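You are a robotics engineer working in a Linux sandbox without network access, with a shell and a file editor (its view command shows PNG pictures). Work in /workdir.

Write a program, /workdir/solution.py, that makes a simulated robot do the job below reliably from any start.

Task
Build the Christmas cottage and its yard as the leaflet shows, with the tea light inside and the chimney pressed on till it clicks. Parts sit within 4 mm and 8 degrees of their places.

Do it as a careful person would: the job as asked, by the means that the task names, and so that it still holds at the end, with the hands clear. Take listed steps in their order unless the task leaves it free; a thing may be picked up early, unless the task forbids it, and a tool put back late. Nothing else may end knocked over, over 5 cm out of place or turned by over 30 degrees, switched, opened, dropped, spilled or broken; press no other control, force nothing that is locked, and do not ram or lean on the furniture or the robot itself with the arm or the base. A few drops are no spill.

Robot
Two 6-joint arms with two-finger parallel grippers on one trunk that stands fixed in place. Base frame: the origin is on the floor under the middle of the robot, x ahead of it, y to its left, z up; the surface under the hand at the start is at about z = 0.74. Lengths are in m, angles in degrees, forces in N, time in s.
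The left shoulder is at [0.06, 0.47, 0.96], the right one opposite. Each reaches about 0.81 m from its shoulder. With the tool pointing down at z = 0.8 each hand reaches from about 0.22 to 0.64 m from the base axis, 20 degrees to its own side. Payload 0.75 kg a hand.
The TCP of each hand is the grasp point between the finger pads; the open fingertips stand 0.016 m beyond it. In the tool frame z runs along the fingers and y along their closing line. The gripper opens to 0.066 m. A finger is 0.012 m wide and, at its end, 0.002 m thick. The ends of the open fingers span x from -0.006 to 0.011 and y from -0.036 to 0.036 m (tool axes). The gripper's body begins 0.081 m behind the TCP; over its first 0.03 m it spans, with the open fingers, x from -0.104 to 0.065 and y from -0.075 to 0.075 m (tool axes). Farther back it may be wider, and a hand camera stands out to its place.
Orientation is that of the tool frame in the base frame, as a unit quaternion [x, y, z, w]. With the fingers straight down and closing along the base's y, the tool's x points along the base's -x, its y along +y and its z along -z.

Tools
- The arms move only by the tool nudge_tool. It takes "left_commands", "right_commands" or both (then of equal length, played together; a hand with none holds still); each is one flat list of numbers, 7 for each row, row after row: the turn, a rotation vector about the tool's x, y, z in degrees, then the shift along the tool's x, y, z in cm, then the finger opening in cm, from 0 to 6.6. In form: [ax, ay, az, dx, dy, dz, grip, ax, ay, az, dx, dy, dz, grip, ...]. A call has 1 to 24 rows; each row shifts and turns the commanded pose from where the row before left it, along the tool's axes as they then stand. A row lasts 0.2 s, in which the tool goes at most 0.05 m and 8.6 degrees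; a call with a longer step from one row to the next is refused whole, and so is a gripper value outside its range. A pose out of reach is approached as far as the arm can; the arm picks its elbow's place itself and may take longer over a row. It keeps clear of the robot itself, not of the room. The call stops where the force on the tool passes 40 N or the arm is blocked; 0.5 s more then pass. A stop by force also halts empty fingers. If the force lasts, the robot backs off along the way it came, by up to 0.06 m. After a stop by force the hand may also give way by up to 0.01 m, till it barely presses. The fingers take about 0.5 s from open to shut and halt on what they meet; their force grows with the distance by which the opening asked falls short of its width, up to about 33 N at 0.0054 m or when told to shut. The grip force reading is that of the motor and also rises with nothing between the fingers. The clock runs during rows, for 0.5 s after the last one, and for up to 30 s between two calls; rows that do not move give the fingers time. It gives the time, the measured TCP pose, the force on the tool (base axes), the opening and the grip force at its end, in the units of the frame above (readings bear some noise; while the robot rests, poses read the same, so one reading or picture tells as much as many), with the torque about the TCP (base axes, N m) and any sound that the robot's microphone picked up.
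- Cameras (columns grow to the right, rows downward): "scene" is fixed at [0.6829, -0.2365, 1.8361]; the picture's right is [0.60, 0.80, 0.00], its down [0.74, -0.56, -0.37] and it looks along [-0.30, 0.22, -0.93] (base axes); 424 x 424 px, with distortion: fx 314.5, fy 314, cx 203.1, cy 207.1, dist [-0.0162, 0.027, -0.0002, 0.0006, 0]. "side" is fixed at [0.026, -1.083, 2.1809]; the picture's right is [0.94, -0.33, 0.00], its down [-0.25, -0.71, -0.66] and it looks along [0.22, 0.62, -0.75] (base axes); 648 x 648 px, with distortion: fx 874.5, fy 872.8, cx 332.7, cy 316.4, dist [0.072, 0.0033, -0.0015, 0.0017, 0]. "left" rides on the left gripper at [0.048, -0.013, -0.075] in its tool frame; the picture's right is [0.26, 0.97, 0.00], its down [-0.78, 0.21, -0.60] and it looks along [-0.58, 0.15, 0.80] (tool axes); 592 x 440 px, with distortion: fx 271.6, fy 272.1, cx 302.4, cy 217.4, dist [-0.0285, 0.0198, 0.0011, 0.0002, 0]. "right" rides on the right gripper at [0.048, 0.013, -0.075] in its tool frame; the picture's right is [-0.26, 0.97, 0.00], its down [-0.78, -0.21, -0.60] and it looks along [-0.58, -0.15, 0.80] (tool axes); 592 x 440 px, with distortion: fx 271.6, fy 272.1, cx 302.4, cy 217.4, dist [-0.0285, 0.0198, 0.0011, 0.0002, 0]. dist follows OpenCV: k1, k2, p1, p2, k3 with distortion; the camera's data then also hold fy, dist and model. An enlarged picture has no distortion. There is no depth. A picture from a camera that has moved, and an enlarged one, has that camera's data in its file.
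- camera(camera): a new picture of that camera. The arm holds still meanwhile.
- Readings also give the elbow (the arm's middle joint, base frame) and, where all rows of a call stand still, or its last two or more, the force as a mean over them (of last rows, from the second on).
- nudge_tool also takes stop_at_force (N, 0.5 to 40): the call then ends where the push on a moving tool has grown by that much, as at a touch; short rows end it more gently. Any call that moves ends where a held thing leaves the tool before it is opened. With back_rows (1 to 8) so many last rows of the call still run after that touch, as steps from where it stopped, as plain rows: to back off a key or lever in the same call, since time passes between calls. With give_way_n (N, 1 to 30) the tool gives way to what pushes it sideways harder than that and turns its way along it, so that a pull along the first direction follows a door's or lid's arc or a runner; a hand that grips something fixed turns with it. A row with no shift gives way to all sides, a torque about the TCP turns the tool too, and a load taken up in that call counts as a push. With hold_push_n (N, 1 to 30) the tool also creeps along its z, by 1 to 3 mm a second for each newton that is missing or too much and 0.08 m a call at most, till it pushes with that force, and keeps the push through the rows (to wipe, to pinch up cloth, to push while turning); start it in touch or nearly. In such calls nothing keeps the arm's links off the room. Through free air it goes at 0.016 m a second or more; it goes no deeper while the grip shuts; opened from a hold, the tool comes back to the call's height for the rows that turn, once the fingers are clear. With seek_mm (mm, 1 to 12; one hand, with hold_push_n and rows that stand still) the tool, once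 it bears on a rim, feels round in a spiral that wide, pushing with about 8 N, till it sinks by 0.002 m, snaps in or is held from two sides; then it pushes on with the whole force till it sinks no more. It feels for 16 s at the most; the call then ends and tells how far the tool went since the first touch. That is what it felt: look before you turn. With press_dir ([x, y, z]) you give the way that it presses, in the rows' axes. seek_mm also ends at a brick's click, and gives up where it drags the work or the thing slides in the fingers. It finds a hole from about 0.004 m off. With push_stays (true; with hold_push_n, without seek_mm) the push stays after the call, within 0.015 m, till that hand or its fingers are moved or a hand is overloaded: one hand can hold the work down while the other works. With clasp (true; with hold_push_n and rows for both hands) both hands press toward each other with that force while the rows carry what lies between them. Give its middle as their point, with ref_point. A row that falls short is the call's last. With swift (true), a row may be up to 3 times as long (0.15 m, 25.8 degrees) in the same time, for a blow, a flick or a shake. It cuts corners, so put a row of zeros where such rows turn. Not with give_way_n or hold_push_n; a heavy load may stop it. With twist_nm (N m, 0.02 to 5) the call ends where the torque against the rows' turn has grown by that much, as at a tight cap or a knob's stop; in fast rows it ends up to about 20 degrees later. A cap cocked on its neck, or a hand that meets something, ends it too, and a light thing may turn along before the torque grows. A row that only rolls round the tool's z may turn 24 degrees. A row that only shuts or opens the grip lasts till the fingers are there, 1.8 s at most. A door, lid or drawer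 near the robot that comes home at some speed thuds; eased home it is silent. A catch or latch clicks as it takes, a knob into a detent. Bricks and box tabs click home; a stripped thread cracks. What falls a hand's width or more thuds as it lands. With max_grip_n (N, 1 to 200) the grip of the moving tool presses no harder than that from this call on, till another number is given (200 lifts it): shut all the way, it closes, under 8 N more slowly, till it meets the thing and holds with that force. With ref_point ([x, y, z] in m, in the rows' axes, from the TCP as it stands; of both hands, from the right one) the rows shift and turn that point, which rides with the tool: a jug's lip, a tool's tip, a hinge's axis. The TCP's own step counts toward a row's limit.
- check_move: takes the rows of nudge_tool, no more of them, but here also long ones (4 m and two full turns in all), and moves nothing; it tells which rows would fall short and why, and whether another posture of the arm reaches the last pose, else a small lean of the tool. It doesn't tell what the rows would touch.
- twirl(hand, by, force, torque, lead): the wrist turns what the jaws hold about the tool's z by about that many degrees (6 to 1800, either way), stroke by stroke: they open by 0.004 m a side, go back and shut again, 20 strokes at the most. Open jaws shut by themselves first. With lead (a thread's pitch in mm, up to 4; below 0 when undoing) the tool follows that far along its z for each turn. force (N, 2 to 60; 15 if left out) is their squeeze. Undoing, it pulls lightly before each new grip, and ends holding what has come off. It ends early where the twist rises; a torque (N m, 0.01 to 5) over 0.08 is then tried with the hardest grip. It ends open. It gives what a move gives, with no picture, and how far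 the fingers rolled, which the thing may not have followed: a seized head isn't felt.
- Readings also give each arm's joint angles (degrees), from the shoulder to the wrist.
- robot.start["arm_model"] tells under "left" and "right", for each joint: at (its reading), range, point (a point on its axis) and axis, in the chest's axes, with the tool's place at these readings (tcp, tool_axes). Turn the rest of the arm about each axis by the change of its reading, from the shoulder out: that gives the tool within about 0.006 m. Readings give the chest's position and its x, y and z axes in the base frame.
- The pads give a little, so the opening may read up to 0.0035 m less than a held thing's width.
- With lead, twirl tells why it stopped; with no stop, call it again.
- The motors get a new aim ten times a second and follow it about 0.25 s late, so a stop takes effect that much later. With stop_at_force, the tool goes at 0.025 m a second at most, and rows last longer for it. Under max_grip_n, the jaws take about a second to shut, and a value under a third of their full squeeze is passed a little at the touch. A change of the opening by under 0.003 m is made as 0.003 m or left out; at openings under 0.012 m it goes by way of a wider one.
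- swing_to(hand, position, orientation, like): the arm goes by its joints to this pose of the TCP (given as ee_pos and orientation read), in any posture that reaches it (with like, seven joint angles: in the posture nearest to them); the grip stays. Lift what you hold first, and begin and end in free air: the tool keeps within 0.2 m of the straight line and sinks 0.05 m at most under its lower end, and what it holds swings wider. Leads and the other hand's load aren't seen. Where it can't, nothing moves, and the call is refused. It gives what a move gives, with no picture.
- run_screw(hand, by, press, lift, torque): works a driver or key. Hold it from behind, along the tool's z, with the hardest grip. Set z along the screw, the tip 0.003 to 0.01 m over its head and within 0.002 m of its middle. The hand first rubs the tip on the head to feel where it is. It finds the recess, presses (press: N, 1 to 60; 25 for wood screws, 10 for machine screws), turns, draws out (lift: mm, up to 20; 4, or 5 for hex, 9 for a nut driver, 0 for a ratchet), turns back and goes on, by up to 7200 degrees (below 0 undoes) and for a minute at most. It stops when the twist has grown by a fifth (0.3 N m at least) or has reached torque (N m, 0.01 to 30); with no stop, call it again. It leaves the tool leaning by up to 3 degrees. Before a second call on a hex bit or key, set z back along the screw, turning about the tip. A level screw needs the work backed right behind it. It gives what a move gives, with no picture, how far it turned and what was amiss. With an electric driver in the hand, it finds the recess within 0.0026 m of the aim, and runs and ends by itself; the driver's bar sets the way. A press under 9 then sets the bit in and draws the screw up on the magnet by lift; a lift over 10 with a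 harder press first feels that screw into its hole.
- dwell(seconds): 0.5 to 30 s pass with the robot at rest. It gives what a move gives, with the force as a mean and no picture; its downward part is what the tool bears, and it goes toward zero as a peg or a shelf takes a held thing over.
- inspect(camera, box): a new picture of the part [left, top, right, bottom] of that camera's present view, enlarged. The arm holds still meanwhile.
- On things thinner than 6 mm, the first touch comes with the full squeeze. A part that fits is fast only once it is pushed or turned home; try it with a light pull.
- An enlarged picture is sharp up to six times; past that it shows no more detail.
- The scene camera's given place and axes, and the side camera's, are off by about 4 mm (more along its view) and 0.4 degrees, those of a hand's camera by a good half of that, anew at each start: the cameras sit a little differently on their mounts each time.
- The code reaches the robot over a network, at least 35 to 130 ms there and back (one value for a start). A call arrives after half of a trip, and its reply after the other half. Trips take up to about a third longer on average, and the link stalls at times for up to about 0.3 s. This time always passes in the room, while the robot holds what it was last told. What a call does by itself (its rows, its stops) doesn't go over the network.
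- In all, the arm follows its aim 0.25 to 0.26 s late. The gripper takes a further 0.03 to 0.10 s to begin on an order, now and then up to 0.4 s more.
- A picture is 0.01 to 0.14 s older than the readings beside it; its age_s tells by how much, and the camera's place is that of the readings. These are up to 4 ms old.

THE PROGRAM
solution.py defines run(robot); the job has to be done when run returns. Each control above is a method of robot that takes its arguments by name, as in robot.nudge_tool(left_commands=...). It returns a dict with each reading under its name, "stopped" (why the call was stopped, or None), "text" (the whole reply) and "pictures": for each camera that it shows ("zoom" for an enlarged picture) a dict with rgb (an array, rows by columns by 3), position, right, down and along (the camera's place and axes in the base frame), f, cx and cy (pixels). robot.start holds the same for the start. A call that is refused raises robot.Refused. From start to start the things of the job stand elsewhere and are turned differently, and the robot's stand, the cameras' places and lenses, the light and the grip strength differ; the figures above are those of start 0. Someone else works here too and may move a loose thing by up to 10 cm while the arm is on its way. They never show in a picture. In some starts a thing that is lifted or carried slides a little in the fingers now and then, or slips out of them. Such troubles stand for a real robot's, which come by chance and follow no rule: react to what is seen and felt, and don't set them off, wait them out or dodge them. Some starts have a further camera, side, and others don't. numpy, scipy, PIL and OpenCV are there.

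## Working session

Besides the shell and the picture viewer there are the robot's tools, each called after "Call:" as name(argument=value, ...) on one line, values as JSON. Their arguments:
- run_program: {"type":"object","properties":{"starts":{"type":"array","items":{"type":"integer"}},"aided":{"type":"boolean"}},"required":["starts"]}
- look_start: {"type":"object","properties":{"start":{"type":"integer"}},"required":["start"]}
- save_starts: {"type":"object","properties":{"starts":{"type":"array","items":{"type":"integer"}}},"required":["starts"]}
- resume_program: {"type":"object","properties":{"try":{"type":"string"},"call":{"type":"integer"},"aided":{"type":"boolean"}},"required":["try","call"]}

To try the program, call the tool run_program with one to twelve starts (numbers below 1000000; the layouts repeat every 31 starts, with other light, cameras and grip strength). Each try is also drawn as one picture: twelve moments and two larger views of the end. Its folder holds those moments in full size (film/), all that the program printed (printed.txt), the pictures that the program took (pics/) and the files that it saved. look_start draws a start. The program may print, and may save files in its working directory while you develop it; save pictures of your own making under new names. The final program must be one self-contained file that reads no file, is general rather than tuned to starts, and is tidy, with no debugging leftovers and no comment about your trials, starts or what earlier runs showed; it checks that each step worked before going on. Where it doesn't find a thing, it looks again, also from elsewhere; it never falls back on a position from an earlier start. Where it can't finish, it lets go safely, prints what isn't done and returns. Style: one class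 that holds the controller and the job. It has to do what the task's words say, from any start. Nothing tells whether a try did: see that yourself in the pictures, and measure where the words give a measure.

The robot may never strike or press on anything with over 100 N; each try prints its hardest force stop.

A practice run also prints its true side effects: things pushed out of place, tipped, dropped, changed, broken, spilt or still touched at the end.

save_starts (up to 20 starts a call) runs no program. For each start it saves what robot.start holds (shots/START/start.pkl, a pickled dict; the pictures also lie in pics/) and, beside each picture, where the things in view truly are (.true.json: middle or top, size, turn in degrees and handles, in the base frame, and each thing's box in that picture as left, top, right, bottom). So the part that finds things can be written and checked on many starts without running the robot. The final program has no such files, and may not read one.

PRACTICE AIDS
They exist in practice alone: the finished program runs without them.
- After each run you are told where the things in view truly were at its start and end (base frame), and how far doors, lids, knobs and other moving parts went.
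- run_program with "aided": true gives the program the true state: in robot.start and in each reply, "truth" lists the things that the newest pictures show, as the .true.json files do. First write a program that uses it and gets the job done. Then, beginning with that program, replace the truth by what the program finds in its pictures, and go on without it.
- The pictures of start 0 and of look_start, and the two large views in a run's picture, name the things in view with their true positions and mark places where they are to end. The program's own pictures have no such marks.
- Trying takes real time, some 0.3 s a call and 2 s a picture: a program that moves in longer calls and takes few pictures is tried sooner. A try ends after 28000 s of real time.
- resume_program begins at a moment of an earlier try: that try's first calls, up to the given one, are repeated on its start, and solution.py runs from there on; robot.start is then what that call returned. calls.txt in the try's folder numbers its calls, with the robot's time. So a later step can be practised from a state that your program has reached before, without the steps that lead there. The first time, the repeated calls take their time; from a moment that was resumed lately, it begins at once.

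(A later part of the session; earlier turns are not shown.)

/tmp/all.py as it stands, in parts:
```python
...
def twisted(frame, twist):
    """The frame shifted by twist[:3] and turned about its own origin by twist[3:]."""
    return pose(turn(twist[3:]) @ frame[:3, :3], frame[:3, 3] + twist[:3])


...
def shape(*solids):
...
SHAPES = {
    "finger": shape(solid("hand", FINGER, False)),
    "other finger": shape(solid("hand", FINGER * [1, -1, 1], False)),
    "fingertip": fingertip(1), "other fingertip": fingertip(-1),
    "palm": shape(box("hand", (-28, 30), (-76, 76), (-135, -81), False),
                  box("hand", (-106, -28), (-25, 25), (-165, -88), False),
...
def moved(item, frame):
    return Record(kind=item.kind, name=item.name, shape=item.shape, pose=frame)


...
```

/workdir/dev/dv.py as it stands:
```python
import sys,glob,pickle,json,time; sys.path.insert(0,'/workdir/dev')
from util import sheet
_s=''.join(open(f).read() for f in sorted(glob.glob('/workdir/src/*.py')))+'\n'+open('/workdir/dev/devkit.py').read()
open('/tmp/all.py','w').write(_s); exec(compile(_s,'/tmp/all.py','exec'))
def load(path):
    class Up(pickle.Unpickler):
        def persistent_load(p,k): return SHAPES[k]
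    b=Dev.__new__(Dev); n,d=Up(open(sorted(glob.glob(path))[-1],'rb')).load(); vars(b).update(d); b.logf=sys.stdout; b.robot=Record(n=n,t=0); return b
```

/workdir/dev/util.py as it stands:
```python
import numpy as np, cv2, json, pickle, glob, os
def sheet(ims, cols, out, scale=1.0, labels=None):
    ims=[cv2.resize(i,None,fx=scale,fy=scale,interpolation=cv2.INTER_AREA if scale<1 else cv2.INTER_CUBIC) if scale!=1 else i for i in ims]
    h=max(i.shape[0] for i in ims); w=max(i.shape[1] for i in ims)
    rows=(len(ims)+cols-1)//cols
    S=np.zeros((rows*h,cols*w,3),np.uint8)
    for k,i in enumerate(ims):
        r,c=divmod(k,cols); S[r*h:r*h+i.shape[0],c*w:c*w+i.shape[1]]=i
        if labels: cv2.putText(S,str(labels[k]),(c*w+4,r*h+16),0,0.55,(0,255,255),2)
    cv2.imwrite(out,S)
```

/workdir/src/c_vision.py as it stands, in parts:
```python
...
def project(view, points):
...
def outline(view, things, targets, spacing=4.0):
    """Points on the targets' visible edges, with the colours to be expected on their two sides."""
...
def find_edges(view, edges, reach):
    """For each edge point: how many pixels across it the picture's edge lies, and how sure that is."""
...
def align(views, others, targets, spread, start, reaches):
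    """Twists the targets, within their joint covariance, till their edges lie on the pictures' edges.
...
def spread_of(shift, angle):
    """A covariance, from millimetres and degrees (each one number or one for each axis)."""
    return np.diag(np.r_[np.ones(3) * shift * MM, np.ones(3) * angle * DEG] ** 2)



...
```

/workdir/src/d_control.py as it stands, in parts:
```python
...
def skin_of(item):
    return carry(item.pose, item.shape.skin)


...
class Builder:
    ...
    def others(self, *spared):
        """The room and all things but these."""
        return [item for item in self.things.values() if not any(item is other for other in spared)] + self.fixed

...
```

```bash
        item.hold, item.holder, item.grip, item.parent = twisted(middle, off) @ inverse(grip.pose @ middle), arm, grip, None
        arm.load, item.done = item, False
        self.refresh()
        self.rebind(item, self.slopes(None, 0 * Z), spread_of(0.2, 0.5))
        self.unsettle(item, 1.2)
        return True

    def take(self, item, link):
        arm, grip, parent = link.arm, link.grip, item.parent
        within = inverse(item.pose) @ link.frame @ grip.pose
        grip = Record(**{**vars(grip), "pose": within})
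        arm.grip = grip.opening
        self.travel(arm, shifted(item.pose @ within, 0.045 * Z), room=[item.pose @ within])
        self.confirm([arm], [parent, item] if parent else [item], skin_of(item))
        self.move(arm, shifted(item.pose @ within, 0.016 * Z), pace=0.015)
        self.move(arm, shifted(item.pose @ within, 0.006 * Z), pace=0.01)
        self.move(arm, item.pose @ within, pace=0.006)
        self.settle(arm, item.pose @ within, 1.8 * MM, 2)
        if not self.close_on(arm, item, grip):
            item.sure = False
            raise Trouble(f"the fingers missed the {item.name}")
        self.move(arm, shifted(arm.tool, 0.02 * Z), pace=0.008, rest=0, free=False)
        self.move(arm, shifted(arm.tool, 0.025 * Z), rest=2)
        if parent:
            self.unsettle(parent, 0.5)

    def hand_over(self, item, meeting):
        """Passes the held part to the other hand."""
        giver, taker, opening = item.holder, self.partner(item.holder), item.grip.opening
        self.travel(giver, meeting.frame @ inverse(item.hold))
        taker.grip = meeting.grip.opening
        self.travel(taker, backed(item.pose @ meeting.grip.pose, 0.06), alone=True)
        self.unsettle(item, 2)
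        self.confirm([giver, taker], [item], skin_of(item))
        self.move(taker, backed(item.pose @ meeting.grip.pose, 0.025), pace=0.015)
        self.look([taker], [item])
        self.move(taker, backed(item.pose @ meeting.grip.pose, 0.008), pace=0.01)
        self.move(taker, item.pose @ meeting.grip.pose, pace=0.006)
        self.settle(taker, item.pose @ meeting.grip.pose, 1.5 * MM, 3)
        passed = self.close_on(taker, item, meeting.grip)
        if passed:
            self.set_grip(giver, opening)
        leaving = giver if passed else taker
        self.move(leaving, backed(leaving.tool, 0.06), pace=0.015, rest=2)
        if not passed:
            raise Trouble(f"the other hand missed the {item.name}")
        self.confirm([giver, taker], [item], skin_of(item))

    def fit_in(self, item, parent, frame):
        """Sets the held part into its seat and lets it go. The other hand watches."""
        arm, helper, entry = item.holder, self.partner(item.holder), PARTS[item.kind].entry
        spot, base = inverse(parent.pose) @ frame, self.things["base"]
        support = base if parent.name == "roof" else parent

        def over(height, aside=0 * Z):
            return shifted(parent.pose @ spot, height * Z + aside) @ inverse(item.hold)

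        def error():
            return twist_between(parent.pose @ spot, item.pose)

        def look(close=False):
            mouth = carry(shifted(parent.pose @ spot, entry * Z), item.shape.skin[item.shape.skin[:, 2] < 0.02])
            self.confirm(watchers, [support, item], np.vstack([mouth, skin_of(item)]) if close else None)

        self.travel(arm, over(entry + 0.03), room=[over(0)])
        _, tool = self.viewpoint(helper, [moved(item, shifted(frame, height * Z)) for height in (entry, 0)],
                                 frame[:3, 3] + (entry + item.shape.skin[:, 2].min()) * Z, 0.2, over(0)[:3, 1],
                                 [piece for height in (0, entry + 0.03) for piece in arm_things(arm.hand, over(height), item.grip.opening)])
        watchers = [arm] if tool is None else [helper, arm]
        if tool is not None:
            helper.grip = WIDE
            self.travel(helper, tool, alone=True)
        self.unsettle(item, 2)
        self.unsettle(parent, 0.5)
        look()
        if not self.easiest(arm, item, [parent.pose @ spot], Record(**{**vars(item.grip), "pose": inverse(item.hold)}), entry + 0.01):
            raise Trouble(f"the {item.name} sits badly in the fingers")
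        for attempt in range(8):
            aside = turn(Z * 2.4 * attempt) @ X * 0.8 * MM * (attempt > 2)
            self.move(arm, over(entry + 0.013), pace=0.01, rest=2)
            look(close=True)
            for height in (0.008, 0.003):
                self.move(arm, over(entry + height, aside), pace=0.005)
            self.log("hover", error() * U)
            self.move(arm, over(entry - 0.007, aside), pace=0.003, free=False)
            self.unsettle(support, 1)
            self.unsettle(item, 0.5)
            look()
            self.log("probe", error() * U)
            if error()[2] < entry - 0.003 and self.lower(arm, over, error, look, support):
                break
            self.move(arm, shifted(arm.tool, (entry + 0.02 - error()[2]) * Z), pace=0.01, free=False)
        else:
            raise Trouble(f"the {item.name} doesn't go in")
        if item.kind == "chimney":
            self.click(arm, item)
        self.let_go(arm, parent)
        self.unsettle(support, 1)
        self.confirm(watchers, [support, item], skin_of(item))
        self.log("RESULT", item.name, error() * U)

    def lower(self, arm, over, error, look, support):
        """Lowers a part that has begun to go in; tells whether it got down to its seat."""
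        item, jams = arm.load, 0
        while jams < 3:
            height = error()[2] - 0.016 if error()[2] > 0.02 else -0.002 - 0.002 * jams
            self.move(arm, over(height), pace=0.006, free=False)
            self.log("lower", height * 1e3, error() * U)
            if height < 0 or error()[2] > height + 0.005:
                self.unsettle(support, 1)
                self.unsettle(item, 0.5)
                look()
                self.log("lowered", error() * U)
                if error()[2] < (0.008 if item.kind == "chimney" else 0.0015):
                    return True
                jams += 1
        return False

    def click(self, arm, item):
        """Presses the chimney down, ever harder, till it is heard to click."""
        start = arm.aim
        for force in (8, 14, 20, 26, 32):
            reply = self.press(arm, start, force)
            self.log("press", force, arm.tool[:3, 3] * 1e3, reply[arm.hand + "_ft_force"])
            if "click" in reply["text"] or reply["stopped"]:
                break
        item.clicked = "click" in reply["text"]
        self.move(arm, arm.tool, free=False)

    def let_go(self, arm, parent=None):
        """Opens the fingers and draws them up, clear of the part."""
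        item = self.unload(arm, spread_of(1.5, 2), parent)
        self.set_grip(arm, item.grip.opening)
        rise = skin_of(item)[:, 2].max() - carry(arm.tool, PADS)[2] + 0.025
        self.move(arm, shifted(arm.tool, min(rise, 0.04) * Z), pace=0.012, rest=2)

E
cat > src/h_job.py <<'E'
    # ------------------------------------------------------------ the job

    def seated(self, item, parent, spot):
        error = difference(item.kind, parent.pose @ spot, item.pose)
        return not item.holder and norm(error[:3]) < 3 * MM and norm(error[3:]) < 6 * DEG

    def bring(self, item, parent, spot):
        """Takes a part from where it is to its seat."""
        for _ in range(5):
            plan = self.plan(item, parent.pose @ spot)
            if not plan:
                raise Trouble(f"no grip takes the {item.name} to its place")
            if not item.holder:
                self.take(item, plan.start)
            elif plan.meeting:
                self.hand_over(item, plan.meeting)
            else:
                return self.fit_in(item, parent, plan.end.frame)

    def recover(self):
        """After some trouble: takes the hands up out of the work, and makes sure of the robot's command."""
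        for arm in self.arms.values():
            if gap(self.bulk(arm, arm.tool), self.others(arm.load), 0.015) < 0.015 or not arm.synced:
                self.follow(arm, self.raised(arm, arm.tool, arm.tool[2, 3] + 0.05) or [arm.joints], 0.015, free=False)
            if not arm.synced:
                self.swing(arm, tool_at(arm.hand, arm.joints))

    def build(self, name, parent, spot):
        item, parent = self.things[name], self.things[parent]
        for _ in range(6):
            try:
                for board in map(self.things.get, BOARDS):
                    for index in range(len(OUTLOOKS)):
                        if not board.sure:
                            self.find_board(board, self.outlook(index), board.pose[:3, 3])
                if not item.sure:
                    self.locate(item)
                if not self.seated(item, parent, spot):
                    self.bring(item, parent, spot)
                if self.seated(item, parent, spot):
                    item.done = True
                    self.put(item, item.pose, SEATED, parent)
                    return
            except Trouble as trouble:
                self.log("TROUBLE", name, trouble)
                self.recover()
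        raise Trouble(f"the {name} can't be put in its place")

    def draw_base(self):
        """Slides the base by its ring to where both hands reach all of it."""
        base, table = self.things["base"], self.fixed[0].shape.solids[0]
        boards = [self.things["rack"], self.things["board"]]
        for _ in range(3):
            near = table.low[0] - 0.02 + base.pose[0, 3] - skin_of(base)[:, 0].min()
            ideal = np.array([max(near, 0.375), 0.04, base.pose[2, 3]]) - base.pose[:3, 3]
            room = min(gap([base], boards, 0.012) - 2 * MM, 0.01)
            shifts = sorted(ideal + lattice((0.01 * X, 20), (0.01 * Y, 12)), key=lambda shift: norm((shift - ideal) * [1.5, 1, 1]))
            shift = next((shift for shift in shifts if shift[0] >= ideal[0] and all(
                gap([moved(base, shifted(base.pose, share * shift))], boards, 0.012) >= room for share in (1, 0.75, 0.5, 0.25))), 0 * Z)
            self.log("drag", base.pose[:3, 3], shift)
            if norm(shift) < 0.02:
                return
            ring = base.pose @ flat(0, 35)
            choices = [(self.strain(arm, tool) + self.strain(arm, shifted(tool, shift)) + ((tilt - 15) / 25) ** 2, arm, tool)
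                       for arm in self.arms.values() for spin in range(0, 360, 15) for tilt in (0, 15, 30, 45)
                       for tool in [ring @ grip_pose(Z * 5 * MM * np.sin(tilt * DEG), 0, spin, tilt)]]
            cost, arm, tool = next((choice for choice in sorted(choices, key=lambda choice: choice[0]) if all(
                gap(arm_things(choice[1].hand, shifted(choice[2], share * shift), WIDE), self.others(base, self.fixed[0]), 0.01) >= 0.01
                for share in (0, 0.5, 1))), (np.inf, None, None))
            if cost == np.inf:
                return
            within, arm.grip = inverse(base.pose) @ tool, WIDE
            self.travel(arm, shifted(tool, 0.05 * Z), room=[tool, shifted(tool, shift)])
            self.confirm([arm], [base])
            self.move(arm, shifted(base.pose @ within, 0.015 * Z), pace=0.015)
            self.move(arm, shifted(base.pose @ within, 0.005 * Z), pace=0.01)
            self.move(arm, shifted(base.pose @ within, -0.001 * Z), pace=0.005, free=False)
            self.set_grip(arm, 0)
            start = arm.tool
            self.log("ring", arm.opening * 1e3)
            if arm.opening > 0.04:
                self.move(arm, shifted(start, shift + 0.008 * unit(shift)), pace=0.01, free=False)
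                self.relocate(base, shifted(base.pose, (arm.tool - start)[:3, 3] * [1, 1, 0]), ROUGHLY)
            self.set_grip(arm, WIDE)
            self.move(arm, shifted(arm.tool, 0.08 * Z), rest=2)
            self.confirm([arm], [base])

E
python - <<'E'
p='/workdir/src/d_control.py'; s=open(p).read()
s=s.replace('''NOWHERE =''','''TABLE_GRID = np.stack(np.meshgrid(np.arange(0.1, 1.0, 0.005), np.arange(-0.9, 0.9, 0.005), [TABLE_TOP]), -1)[:, :, 0]
OUTLOOKS = [(0.45, 0.28, 0.42, 55, 12), (0.55, 0.22, 0.36, 60, 25), (0.4, 0.25, 0.33, 68, 35)]  # x, y, distance, angles
NOWHERE =''')
s=s.replace('''def backed(tool''','''def difference(kind, first, second):
    """The twist from one pose of a thing to another, apart from what its symmetry hides."""
    if kind in PARTS and PARTS[kind].round:
        return np.r_[second[:3, 3] - first[:3, 3], turn_of(tip_over(first[:3, 2], second[:3, 2]))]
    return min((twist_between(frame, second) for frame in ways_round(first, PARTS[kind].turns if kind in PARTS else 1)), key=norm)


def backed(tool''')
open(p,'w').write(s)
p='/workdir/dev/devkit.py'; s=open(p).read()
s=s.replace("'' if t.name in got else '~'","'' if got.get(t.name,0)>=.55 else '~'")
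s=s.replace("""'DROPPED '+','.join(t.name for t in targets if not any(t is u for u in T) and len(outline(shot.views[0],s.others(),[t]).points)>4) if len(T)<len(targets) else '')""","""' '.join('!%s:%.2f'%(t.name,got[t.name]) for t in targets if not any(t is u for u in T) and t.name in got))""")
s=s.replace('''    def save(s,name):''','''    def plan(s,item,seat):
        t=time.process_time(); p=super().plan(item,seat); tl=lambda g:'%d/r%d'%(np.degrees(np.arctan2(-g.pose[2,0],-g.pose[2,2])),g.rank)
        s.log('PLAN',item.name,'%.1fs'%(time.process_time()-t),*(('start',p.start.arm.hand,tl(p.start.grip),float(p.start.cost),'end',p.end.arm.hand,tl(p.end.grip),float(p.end.cost),'meet %s %.1f'%(tl(p.meeting.grip),p.meeting.cost) if p.meeting else '') if p else ('none',)))
        return p
    def pinpoint(s,item):
        before=item.pose; shots=super().pinpoint(item); s.aimed(shots[-1]); os.makedirs('see',exist_ok=True)
        cv2.imwrite('see/pin%03d.jpg'%s.k,np.hstack([draw(h.views[-1],s.others(),[item])[:424] for h in shots]),[1,90])
        s.log('PIN#%d'%s.k,item.name,item.sure,middle_of(item)*1e3,'tilt %.0f'%np.degrees(np.arccos(item.pose[2,2].clip(-1,1))))
        s.pin=(item.name,before,shots); s.save('pin'); del s.pin; s.k+=1
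        return shots
    def save(s,name):''')
s=s[:s.index("def setup(b):")]+s[s.index("def run(robot):"):]
open(p,'w').write(s)
E
cat > dev/exp11.py <<'E'
def body(b):
    b.survey(); b.save('survey')
    for n in LOOSE:
        try: b.locate(b.things[n])
        except Trouble as t: b.log('TROUBLE',n,t)
    b.save('located')
E
python dev/build.py exp11 && python -c "import solution" && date
```

```text
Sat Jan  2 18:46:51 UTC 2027
```

Call:
run_program(starts=[4,14], aided=true)

```text
start 4: the program ran to its end; ended at 119 s after 67 calls; force stops 0; side effects: none; picture: runs/015_start4/film.png
truly, at the start (base frame, m): snowy yard base middle [0.48, 0.028, 0.752], turned -11.0 degrees; grooved corner post middle [0.354, 0.412, 0.785], turned -85.0 degrees; grooved corner post middle [0.359, 0.346, 0.785], turned -85.0 degrees; grooved corner post middle [0.365, 0.281, 0.785], turned -85.0 degrees; grooved corner post middle [0.37, 0.215, 0.785], turned -85.0 degrees; door wall middle [0.416, 0.382, 0.793], turned -85.0 degrees; window wall middle [0.427, 0.253, 0.793], turned -85.0 degrees; gable wall middle [0.474, 0.407, 0.812], turned -85.0 degrees; gable wall middle [0.549, 0.413, 0.812], turned -85.0 degrees; battery tea light middle [0.303, -0.303, 0.765], turned -4.0 degrees; cottage roof middle [0.559, 0.276, 0.794], turned -15.0 degrees; picket fence middle [0.36, -0.38, 0.77], turned -89.0 degrees; picket fence middle [0.415, -0.379, 0.77], turned -89.0 degrees; green brush tree middle [0.614, -0.267, 0.798], turned 10.0 degrees; pink brush tree middle [0.558, -0.296, 0.786], turned -89.0 degrees; red brush tree middle [0.584, -0.552, 0.754], turned -55.0 degrees
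truly, at the end (base frame, m): snowy yard base middle [0.48, 0.028, 0.752], turned -11.0 degrees; grooved corner post middle [0.354, 0.412, 0.785], turned -85.0 degrees; grooved corner post middle [0.359, 0.346, 0.785], turned -85.0 degrees; grooved corner post middle [0.365, 0.281, 0.785], turned -85.0 degrees; grooved corner post middle [0.37, 0.215, 0.785], turned -85.0 degrees; door wall middle [0.416, 0.382, 0.793], turned -85.0 degrees; window wall middle [0.427, 0.253, 0.793], turned -85.0 degrees; gable wall middle [0.474, 0.407, 0.812], turned -85.0 degrees; gable wall middle [0.549, 0.413, 0.812], turned -85.0 degrees; battery tea light middle [0.303, -0.303, 0.765], turned -4.0 degrees; cottage roof middle [0.559, 0.276, 0.794], turned -15.0 degrees; picket fence middle [0.36, -0.38, 0.77], turned -89.0 degrees; picket fence middle [0.415, -0.379, 0.77], turned -89.0 degrees; green brush tree middle [0.614, -0.267, 0.798], turned 10.0 degrees; pink brush tree middle [0.558, -0.296, 0.786], turned -89.0 degrees; red brush tree middle [0.584, -0.552, 0.754], turned -55.0 degrees

start 14: the program ran to its end; ended at 107 s after 66 calls; force stops 0; side effects: none; picture: runs/015_start14/film.png
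truly, at the start (base frame, m): snowy yard base middle [0.461, 0.028, 0.752], turned 87.0 degrees; grooved corner post middle [0.341, 0.414, 0.785], turned -90.0 degrees; grooved corner post middle [0.341, 0.348, 0.785], turned -90.0 degrees; grooved corner post middle [0.341, 0.282, 0.785], turned -90.0 degrees; grooved corner post middle [0.342, 0.216, 0.785], turned -90.0 degrees; door wall middle [0.401, 0.379, 0.793], turned -90.0 degrees; window wall middle [0.402, 0.249, 0.793], turned -90.0 degrees; gable wall middle [0.461, 0.399, 0.812], turned -90.0 degrees; gable wall middle [0.536, 0.4, 0.812], turned -90.0 degrees; battery tea light middle [0.308, -0.264, 0.765], turned -43.0 degrees; cottage roof middle [0.512, 0.263, 0.794], turned -90.0 degrees; picket fence middle [0.357, -0.351, 0.77], turned -94.0 degrees; picket fence middle [0.412, -0.355, 0.77], turned -94.0 degrees; green brush tree middle [0.526, -0.108, 0.782], turned -109.0 degrees; pink brush tree middle [0.688, -0.32, 0.753], turned -91.0 degrees; red brush tree middle [0.593, -0.438, 0.788], turned 12.0 degrees
truly, at the end (base frame, m): snowy yard base middle [0.461, 0.028, 0.752], turned 87.0 degrees; grooved corner post middle [0.341, 0.414, 0.785], turned -90.0 degrees; grooved corner post middle [0.341, 0.348, 0.785], turned -90.0 degrees; grooved corner post middle [0.341, 0.282, 0.785], turned -90.0 degrees; grooved corner post middle [0.342, 0.216, 0.785], turned -90.0 degrees; door wall middle [0.401, 0.379, 0.793], turned -90.0 degrees; window wall middle [0.402, 0.249, 0.793], turned -90.0 degrees; gable wall middle [0.461, 0.399, 0.812], turned -90.0 degrees; gable wall middle [0.536, 0.4, 0.812], turned -90.0 degrees; battery tea light middle [0.308, -0.264, 0.765],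 turned -43.0 degrees; cottage roof middle [0.512, 0.263, 0.794], turned -90.0 degrees; picket fence middle [0.357, -0.351, 0.77], turned -94.0 degrees; picket fence middle [0.412, -0.355, 0.77], turned -94.0 degrees; green brush tree middle [0.526, -0.108, 0.782], turned -109.0 degrees; pink brush tree middle [0.688, -0.32, 0.753], turned -91.0 degrees; red brush tree middle [0.593, -0.438, 0.788], turned 12.0 degrees
```

```bash
cd /workdir && for s in 4 14; do grep -v "see#" runs/015_start$s/log.txt | cut -c1-170; done; cat > dev/pins.py <<'E'
import sys,glob,cv2,numpy as np
rows=[cv2.resize(cv2.imread(f),None,fx=.42,fy=.42,interpolation=cv2.INTER_AREA) for d in sys.argv[1:] for f in sorted(glob.glob(d+'/see/pin*.jpg'))]
W=max(r.shape[1] for r in rows); rows=[np.pad(r,((0,0),(0,W-r.shape[1]),(0,0))) for r in rows]
if len(rows)%2: rows.append(rows[0]*0)
n=len(rows)//2; cv2.imwrite('/workdir/v/a.png',np.hstack([np.vstack(rows[:n]),np.vstack(rows[n:])]))
E
python dev/pins.py runs/015_start4 runs/015_start14
```

```text
[20 38s]    option [0.56 0.28 0.76] 0.00 0.60 23.22 [311.] [558] [-0.01  1.02 -1.25  0.15  0.01 -1.31]
[20 38s]    option [0.58 0.28 0.76] 0.00 0.24 8.42 [79.] [527] [-2.17 -1.62 -0.01 -0.09  0.09  4.66]
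[20 38s]    option [0.59 0.3  0.76] 0.00 0.15 5.34 [75.] [555] [-5.38  4.6   0.04  0.15  0.07  1.17]
[20 38s] PIN#16 roof True [561.9  276.97 792.34] tilt 0
[29 54s]    option [ 0.62 -0.27  0.75] 0.00 0.49 2.13 [216.] [273] [-0.31  0.67  0.05  0.08 -0.79  0.79]
[29 54s]    option [ 0.62 -0.27  0.74] 0.00 0.45 1.89 [144.] [257] [-0.6   1.32  0.36  0.17 -0.26  0.09]
[29 54s]    option [ 0.63 -0.27  0.75] 16.59 0.40 1.23 [207.] [267] [-9.11  4.18  0.21 11.31  9.5  -1.57]
[29 54s]    option [ 0.61 -0.26  0.76] 10.39 0.33 1.19 [211.] [275] [ 3.64 -3.8  -3.54 -7.9  -5.56 -1.1 ]
[29 54s]    option [ 0.62 -0.26  0.75] 20.17 0.30 0.95 [202.] [271] [ -5.51  -3.2    0.85 -14.02  12.46   1.27]
[29 54s] PIN#19 green tree True [ 616.51 -268.67  798.55] tilt 1
[39 71s]    option [ 0.56 -0.3   0.76] 0.00 0.68 1.23 [103.] [145] [-1.18 -0.53  0.68 -0.1   0.04  0.14]
[39 71s]    option [ 0.56 -0.3   0.77] 0.00 0.52 0.89 [81.] [153] [ 1.33  3.35 -0.54 -0.26 -0.08  0.43]
[39 71s]    option [ 0.55 -0.28  0.77] 46.19 0.42 0.83 [82.] [161] [-1.78  1.72 -0.75 -1.79 -0.15  0.56]
[39 71s]    option [ 0.56 -0.3   0.77] 28.01 0.59 0.80 [62.] [133] [ 0.81  1.53 -0.58 -3.12  1.58 -1.79]
[39 71s]    option [ 0.56 -0.29  0.77] 21.88 0.41 0.69 [78.] [155] [ 1.51  1.58 -1.5  -5.74 -3.41 -1.98]
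[39 71s] PIN#22 pink tree True [ 557.82 -297.24  786.54] tilt 0
[48 83s]    option [ 0.61 -0.53  0.76] 106.05 0.73 1.89 [110.] [207] [ 0.53 -2.04 -0.49 -0.05  2.35 -3.01]
[48 83s]    option [ 0.61 -0.54  0.76] 92.09 0.74 1.85 [85.] [204] [ 1.41  0.1   2.27 -0.05 -0.8  -3.21]
[48 83s]    option [ 0.61 -0.54  0.75] 75.08 0.76 1.70 [78.] [208] [-1.44 -0.8   2.05 -0.73 -2.87 -0.77]
[48 83s]    option [ 0.61 -0.55  0.75] 56.70 0.76 1.32 [69.] [148] [ 0.11  1.11  0.55 -1.88 -3.7  -2.77]
[48 83s]    option [ 0.55 -0.6   0.75] 87.06 0.73 0.98 [48.] [129] [-0.25  1.84 -0.28 -1.13  1.37 -2.34]
[48 83s] PIN#25 red tree True [ 584.06 -554.85  755.37] tilt 104
[58 101s]    option [ 0.31 -0.31  0.75] 44.08 0.61 1.45 [100.] [238] [ 1.43  0.4  -2.02 -0.6   0.97 -2.51]
[58 101s]    option [ 0.31 -0.3   0.77] 148.02 0.65 1.45 [63.] [184] [ 0.21 -0.9  -0.01  5.2  -8.22 -2.23]
[58 101s]    option [ 0.31 -0.3   0.77] 138.37 0.62 1.41 [64.] [183] [-1.75 -0.92 -1.59 -3.52  6.03 -1.19]
[58 101s]    option [ 0.32 -0.3   0.76] 74.97 0.61 1.38 [86.] [236] [-1.25 -0.01 -1.53  0.86  2.97  6.68]
[58 101s]    option [ 0.3  -0.3   0.76] 105.51 0.63 1.38 [58.] [192] [-0.49 -0.22 -0.68  2.12  4.13 -2.13]
[58 101s] PIN#28 tea light True [ 303.06 -303.84  764.3 ] tilt 43
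[67 118s]    option [ 0.52 -0.22  0.77] 86.38 0.62 1.18 [136.] [251] [ 0.53 -2.05 -0.49 -0.52 -0.8  -7.03]
[67 118s]    option [ 0.52 -0.23  0.77] 89.38 0.43 0.82 [132.] [250] [ 2.76  2.95 -1.49  0.69  1.5  14.13]
[67 118s]    option [ 0.52 -0.23  0.78] 110.09 0.37 0.68 [89.] [268] [ 0.34 -1.47 -0.96  0.32  2.93  2.72]
[67 118s]    option [ 0.52 -0.22  0.77] 86.82 0.31 0.58 [50.] [248] [ 0.47 -1.82 -0.41 -0.16 -1.82 -5.38]
[67 118s]    option [ 0.5  -0.21  0.77] 94.84 0.23 0.44 [78.] [243] [-1.71  2.19 -2.44 -0.65  1.14  0.21]
[67 118s] PIN#31 chimney True [ 511.18 -215.48  766.87] tilt 87
[21 35s]    option [0.51 0.26 0.76] 0.00 0.73 28.44 [404.] [553] [ 0.62  3.17 -0.67 -0.44  0.11  0.4 ]
[21 35s]    option [0.51 0.31 0.76] 0.00 0.38 14.57 [227.] [512] [ 5.94  0.51 -0.86  0.    0.23 -6.08]
[21 35s]    option [0.53 0.26 0.76] 0.00 0.38 13.26 [92.] [512] [ 0.16  1.53  0.3  -0.48  0.03  6.97]
[21 35s]    option [0.53 0.27 0.76] 0.00 0.38 13.01 [85.] [501] [ 0.79  0.33 -0.41  0.12 -0.08 -3.83]
[21 35s]    option [0.53 0.24 0.76] 0.00 0.34 11.24 [63.] [466] [-0.66 -0.48 -0.14  0.02  0.02  1.86]
[21 35s] PIN#16 roof True [513.34 266.85 792.58] tilt 0
[30 49s]    option [ 0.53 -0.14  0.75] 45.54 0.63 2.26 [189.] [232] [-1.14 -4.29  0.31 -0.76 -1.37  0.52]
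[30 49s]    option [ 0.52 -0.14  0.75] 53.52 0.48 1.82 [189.] [229] [  8.28  -3.45   0.87   3.22 -14.18  10.81]
[30 49s]    option [ 0.53 -0.15  0.76] 77.78 0.43 1.54 [129.] [252] [-1.71 -2.4  -0.41 10.69  1.32  0.47]
[30 49s]    option [ 0.52 -0.14  0.76] 78.36 0.42 1.51 [106.] [265] [-2.01 -1.99  0.28  4.56 -5.8   4.61]
[30 49s]    option [ 0.53 -0.12  0.74] 0.00 0.36 0.99 [61.] [165] [ 0.13  0.17  0.12 -0.12  0.08  0.21]
[30 49s] PIN#19 green tree True [ 533.72 -106.95  782.4 ] tilt 46
[38 60s]    option [ 0.67 -0.32  0.76] 107.50 0.75 2.26 [211.] [285] [-2.07 -0.17  2.31 -0.89 -1.32  0.57]
[38 60s]    option [ 0.67 -0.31  0.75] 78.67 0.43 1.47 [109.] [319] [ 3.08 -1.71  1.98 -1.21  6.71  4.21]
[38 60s]    option [ 0.67 -0.32  0.76] 97.85 0.41 1.33 [85.] [288] [-0.86  2.33  2.22 -1.88  2.65 -9.54]
[38 60s]    option [ 0.67 -0.31  0.76] 109.41 0.46 1.27 [182.] [283] [-4.28 -7.05  0.12  4.68 -4.39 18.16]
[38 60s]    option [ 0.71 -0.32  0.75] 66.34 0.29 0.82 [122.] [274] [-2.87 -2.22  1.07 -0.92 -2.68 -7.01]
[38 60s] PIN#22 pink tree True [ 696.38 -317.27  756.16] tilt 106
[48 76s]    option [ 0.6  -0.44  0.75] 0.78 0.63 1.59 [165.] [194] [ 0.   -0.2   1.03 -0.13 -0.65 -0.82]
[48 76s]    option [ 0.61 -0.44  0.74] 0.00 0.42 0.96 [79.] [178] [ 0.6   1.62  0.24  0.09 -0.28  0.57]
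[48 76s]    option [ 0.61 -0.44  0.75] 22.91 0.49 0.85 [123.] [188] [-6.39  3.4   0.86  8.28 16.88 -0.33]
[48 76s]    option [ 0.6  -0.44  0.75] 23.25 0.31 0.67 [172.] [205] [  6.69   6.59   1.17  13.91 -17.81   1.45]
[48 76s]    option [ 0.61 -0.46  0.75] 38.02 0.30 0.55 [58.] [164] [-2.53  1.83  1.36  0.37  2.12 -2.37]
[48 76s] PIN#25 red tree True [ 604.15 -435.58  789.56] tilt 0
[57 89s]    option [ 0.33 -0.26  0.75] 36.18 0.78 2.59 [229.] [285] [ 0.18  0.29 -0.23 -0.68 -3.18 -0.51]
[57 89s]    option [ 0.32 -0.26  0.75] 16.30 0.57 1.99 [217.] [285] [  8.67   0.25   5.22  -2.19 -21.99  -2.  ]
[57 89s]    option [ 0.32 -0.26  0.75] 21.25 0.55 1.84 [93.] [275] [ 1.93 -0.66 -1.21 -2.65 -3.84  1.29]
[57 89s]    option [ 0.33 -0.26  0.76] 84.59 0.64 1.83 [79.] [238] [-2.26 -2.68 -0.9   0.68 -7.02 -5.47]
[57 89s]    option [ 0.33 -0.26  0.76] 59.00 0.66 1.82 [203.] [283] [-1.91 -1.1  -5.18 -7.18 16.8  -0.78]
[57 89s] PIN#28 tea light True [ 316.36 -263.16  764.9 ] tilt 39
[66 107s]    option [ 0.58 -0.19  0.77] 87.51 0.80 1.19 [141.] [228] [-0.18 -0.42 -1.29 -2.48 -0.6  -0.2 ]
[66 107s]    option [ 0.58 -0.19  0.77] 97.90 0.68 0.99 [95.] [221] [ 1.6   0.89 -3.09  4.58  1.37 -0.87]
[66 107s]    option [ 0.57 -0.19  0.78] 110.03 0.63 0.87 [76.] [228] [-0.23  3.21 -0.84 -3.    0.43 -5.27]
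[66 107s]    option [ 0.57 -0.2   0.77] 90.23 0.44 0.63 [48.] [224] [ 2.96  2.19 -1.25  0.15  1.3  -5.91]
[66 107s]    option [ 0.57 -0.2   0.79] 132.08 0.42 0.53 [57.] [227] [-1.45  2.53  1.86 -6.78 -0.7  -3.88]
[66 107s] PIN#31 chimney True [ 587.69 -202.71  767.14] tilt 85
```

View /workdir/v/a.png

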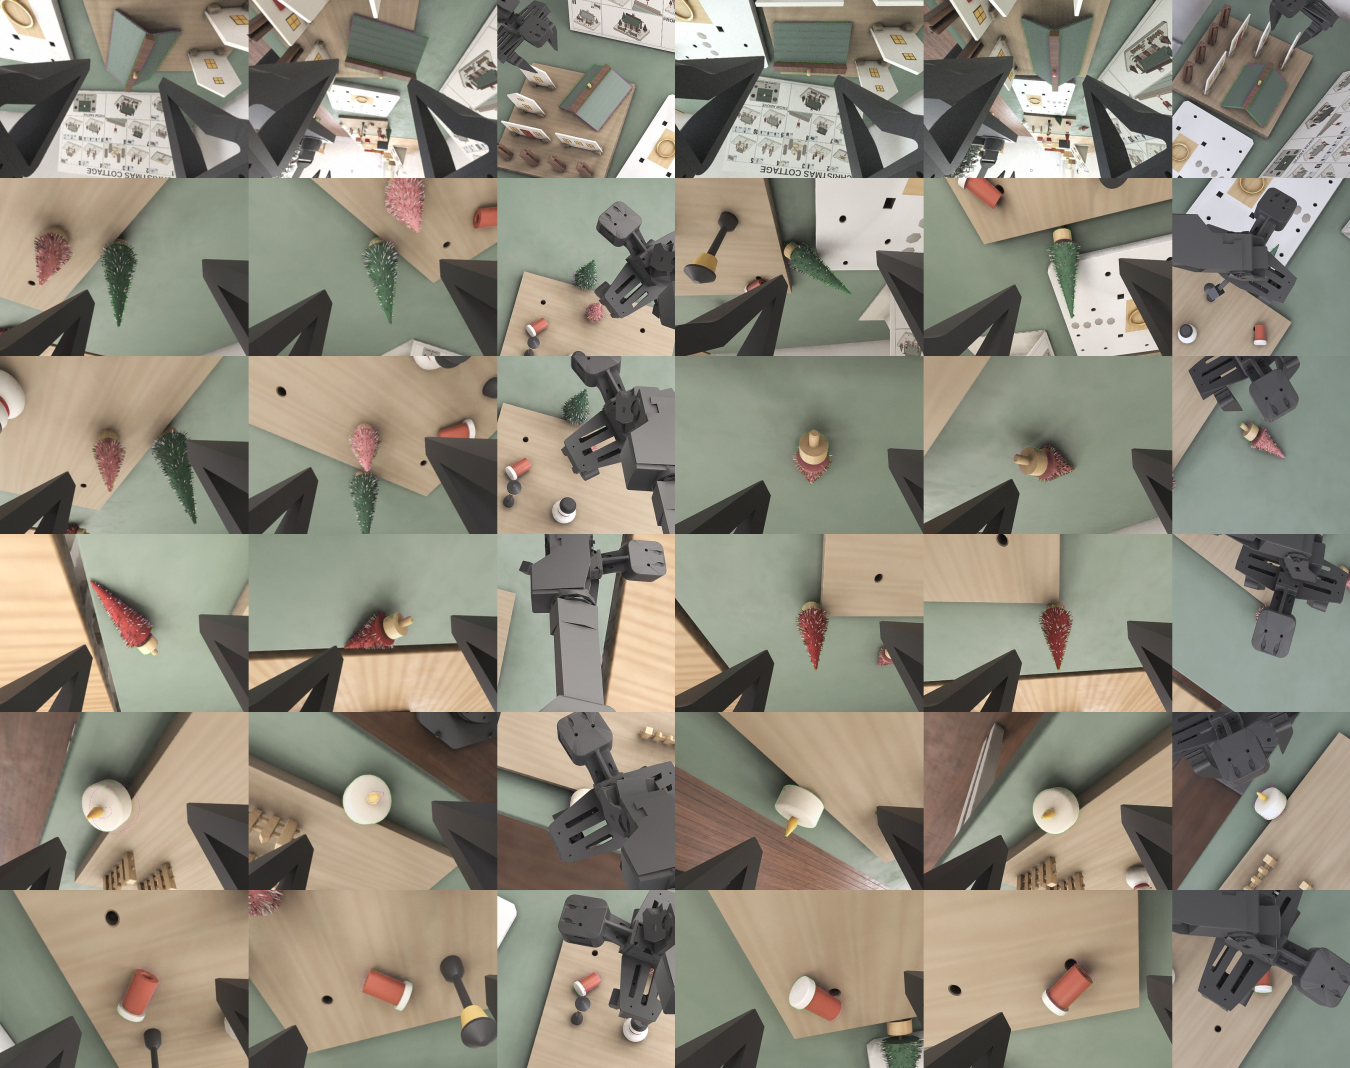

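```bash
cd /workdir && export OMP_NUM_THREADS=1 OPENBLAS_NUM_THREADS=1 && cat > dev/shp.py <<'E'
from dv import *
def pins(name,runs):
    for r in runs:
        for f in sorted(glob.glob(f'/workdir/runs/{r}/cp_pin_*.pkl')):
            b=load(f)
            if b.pin[0]==name: yield b
def crop(v,b,it,size=440):
    p=project(v,skin_of(it)); c=(p.min(0)+p.max(0))/2; h=np.ptp(p,axis=0).max()/2+10; k=size/(2*h)
    M=np.array([[k,0,size/2-k*c[0]],[0,k,size/2-k*c[1]]]); im=cv2.warpAffine(v.rgb[...,::-1].astype(np.uint8),M,(size,size),flags=cv2.INTER_CUBIC)
    e=outline(v,b.others(it if not hasattr(it,'orig') else it.orig)+[it],[it],3); off,sure=find_edges(v,e,2.5)
    for q,o,s in zip(project(v,e.points)@M[:,:2].T+M[:,2],off,sure): cv2.circle(im,tuple(np.int32(np.round(q))),1,(0,255,0) if s>.1 and abs(o)<1.6 else (255,0,255),-1)
    return im
if __name__=='__main__':
    rows=[]
    for name in sys.argv[1].split(','):
        row=[]
        for b in pins(name,sys.argv[2:]):
            it=b.things[name]; it.shape=SHAPES[name]
            for s in b.pin[2][:2]:
                v=s.views[-1]; f=align([v],b.others(it),[it],spread_of(2,2),np.zeros(6),(10,6,4,3)); m=moved(it,twisted(it.pose,f.change)); m.orig=it
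                print(name,f.found,f.seen,f.change*U); row.append(crop(v,b,m,420))
        rows.append(np.hstack(row[:4]))
    cv2.imwrite('/workdir/v/a.png',np.vstack(rows))
E
cd dev && python shp.py "chimney,tea light,roof" 015_start4 015_start14
```

```text
chimney [52.] [102] [ 0.08  0.13 -0.02 -0.11  0.08  0.11]
chimney [62.] [92] [ 0.03  0.37 -0.61 -0.24 -0.42 -0.04]
chimney [68.] [100] [-0.08  0.1  -0.05  0.12  0.2   0.21]
chimney [55.] [95] [ 0.5  -0.36 -0.6   0.47  0.26  0.21]
tea light [15.] [112] [-0.69 -0.36 -0.   -0.17 -0.18 -0.06]
tea light [89.] [115] [ 0.5   0.47 -1.48  0.43  0.82 -0.02]
tea light [105.] [109] [-0.06  0.24  0.12  0.43 -0.5   0.22]
tea light [105.] [109] [ 1.01 -0.74 -1.5  -0.3  -0.03 -0.01]
roof [111.] [200] [-1.1   0.61  0.44 -0.1  -1.71 -0.36]
roof [149.] [170] [-0.39  2.14  1.31  0.92  1.2  -1.26]
roof [151.] [168] [-2.53 -0.38  1.78  0.15  0.77 -0.11]
roof [133.] [209] [-0.08  1.35  1.3  -0.45  0.04  0.07]
```

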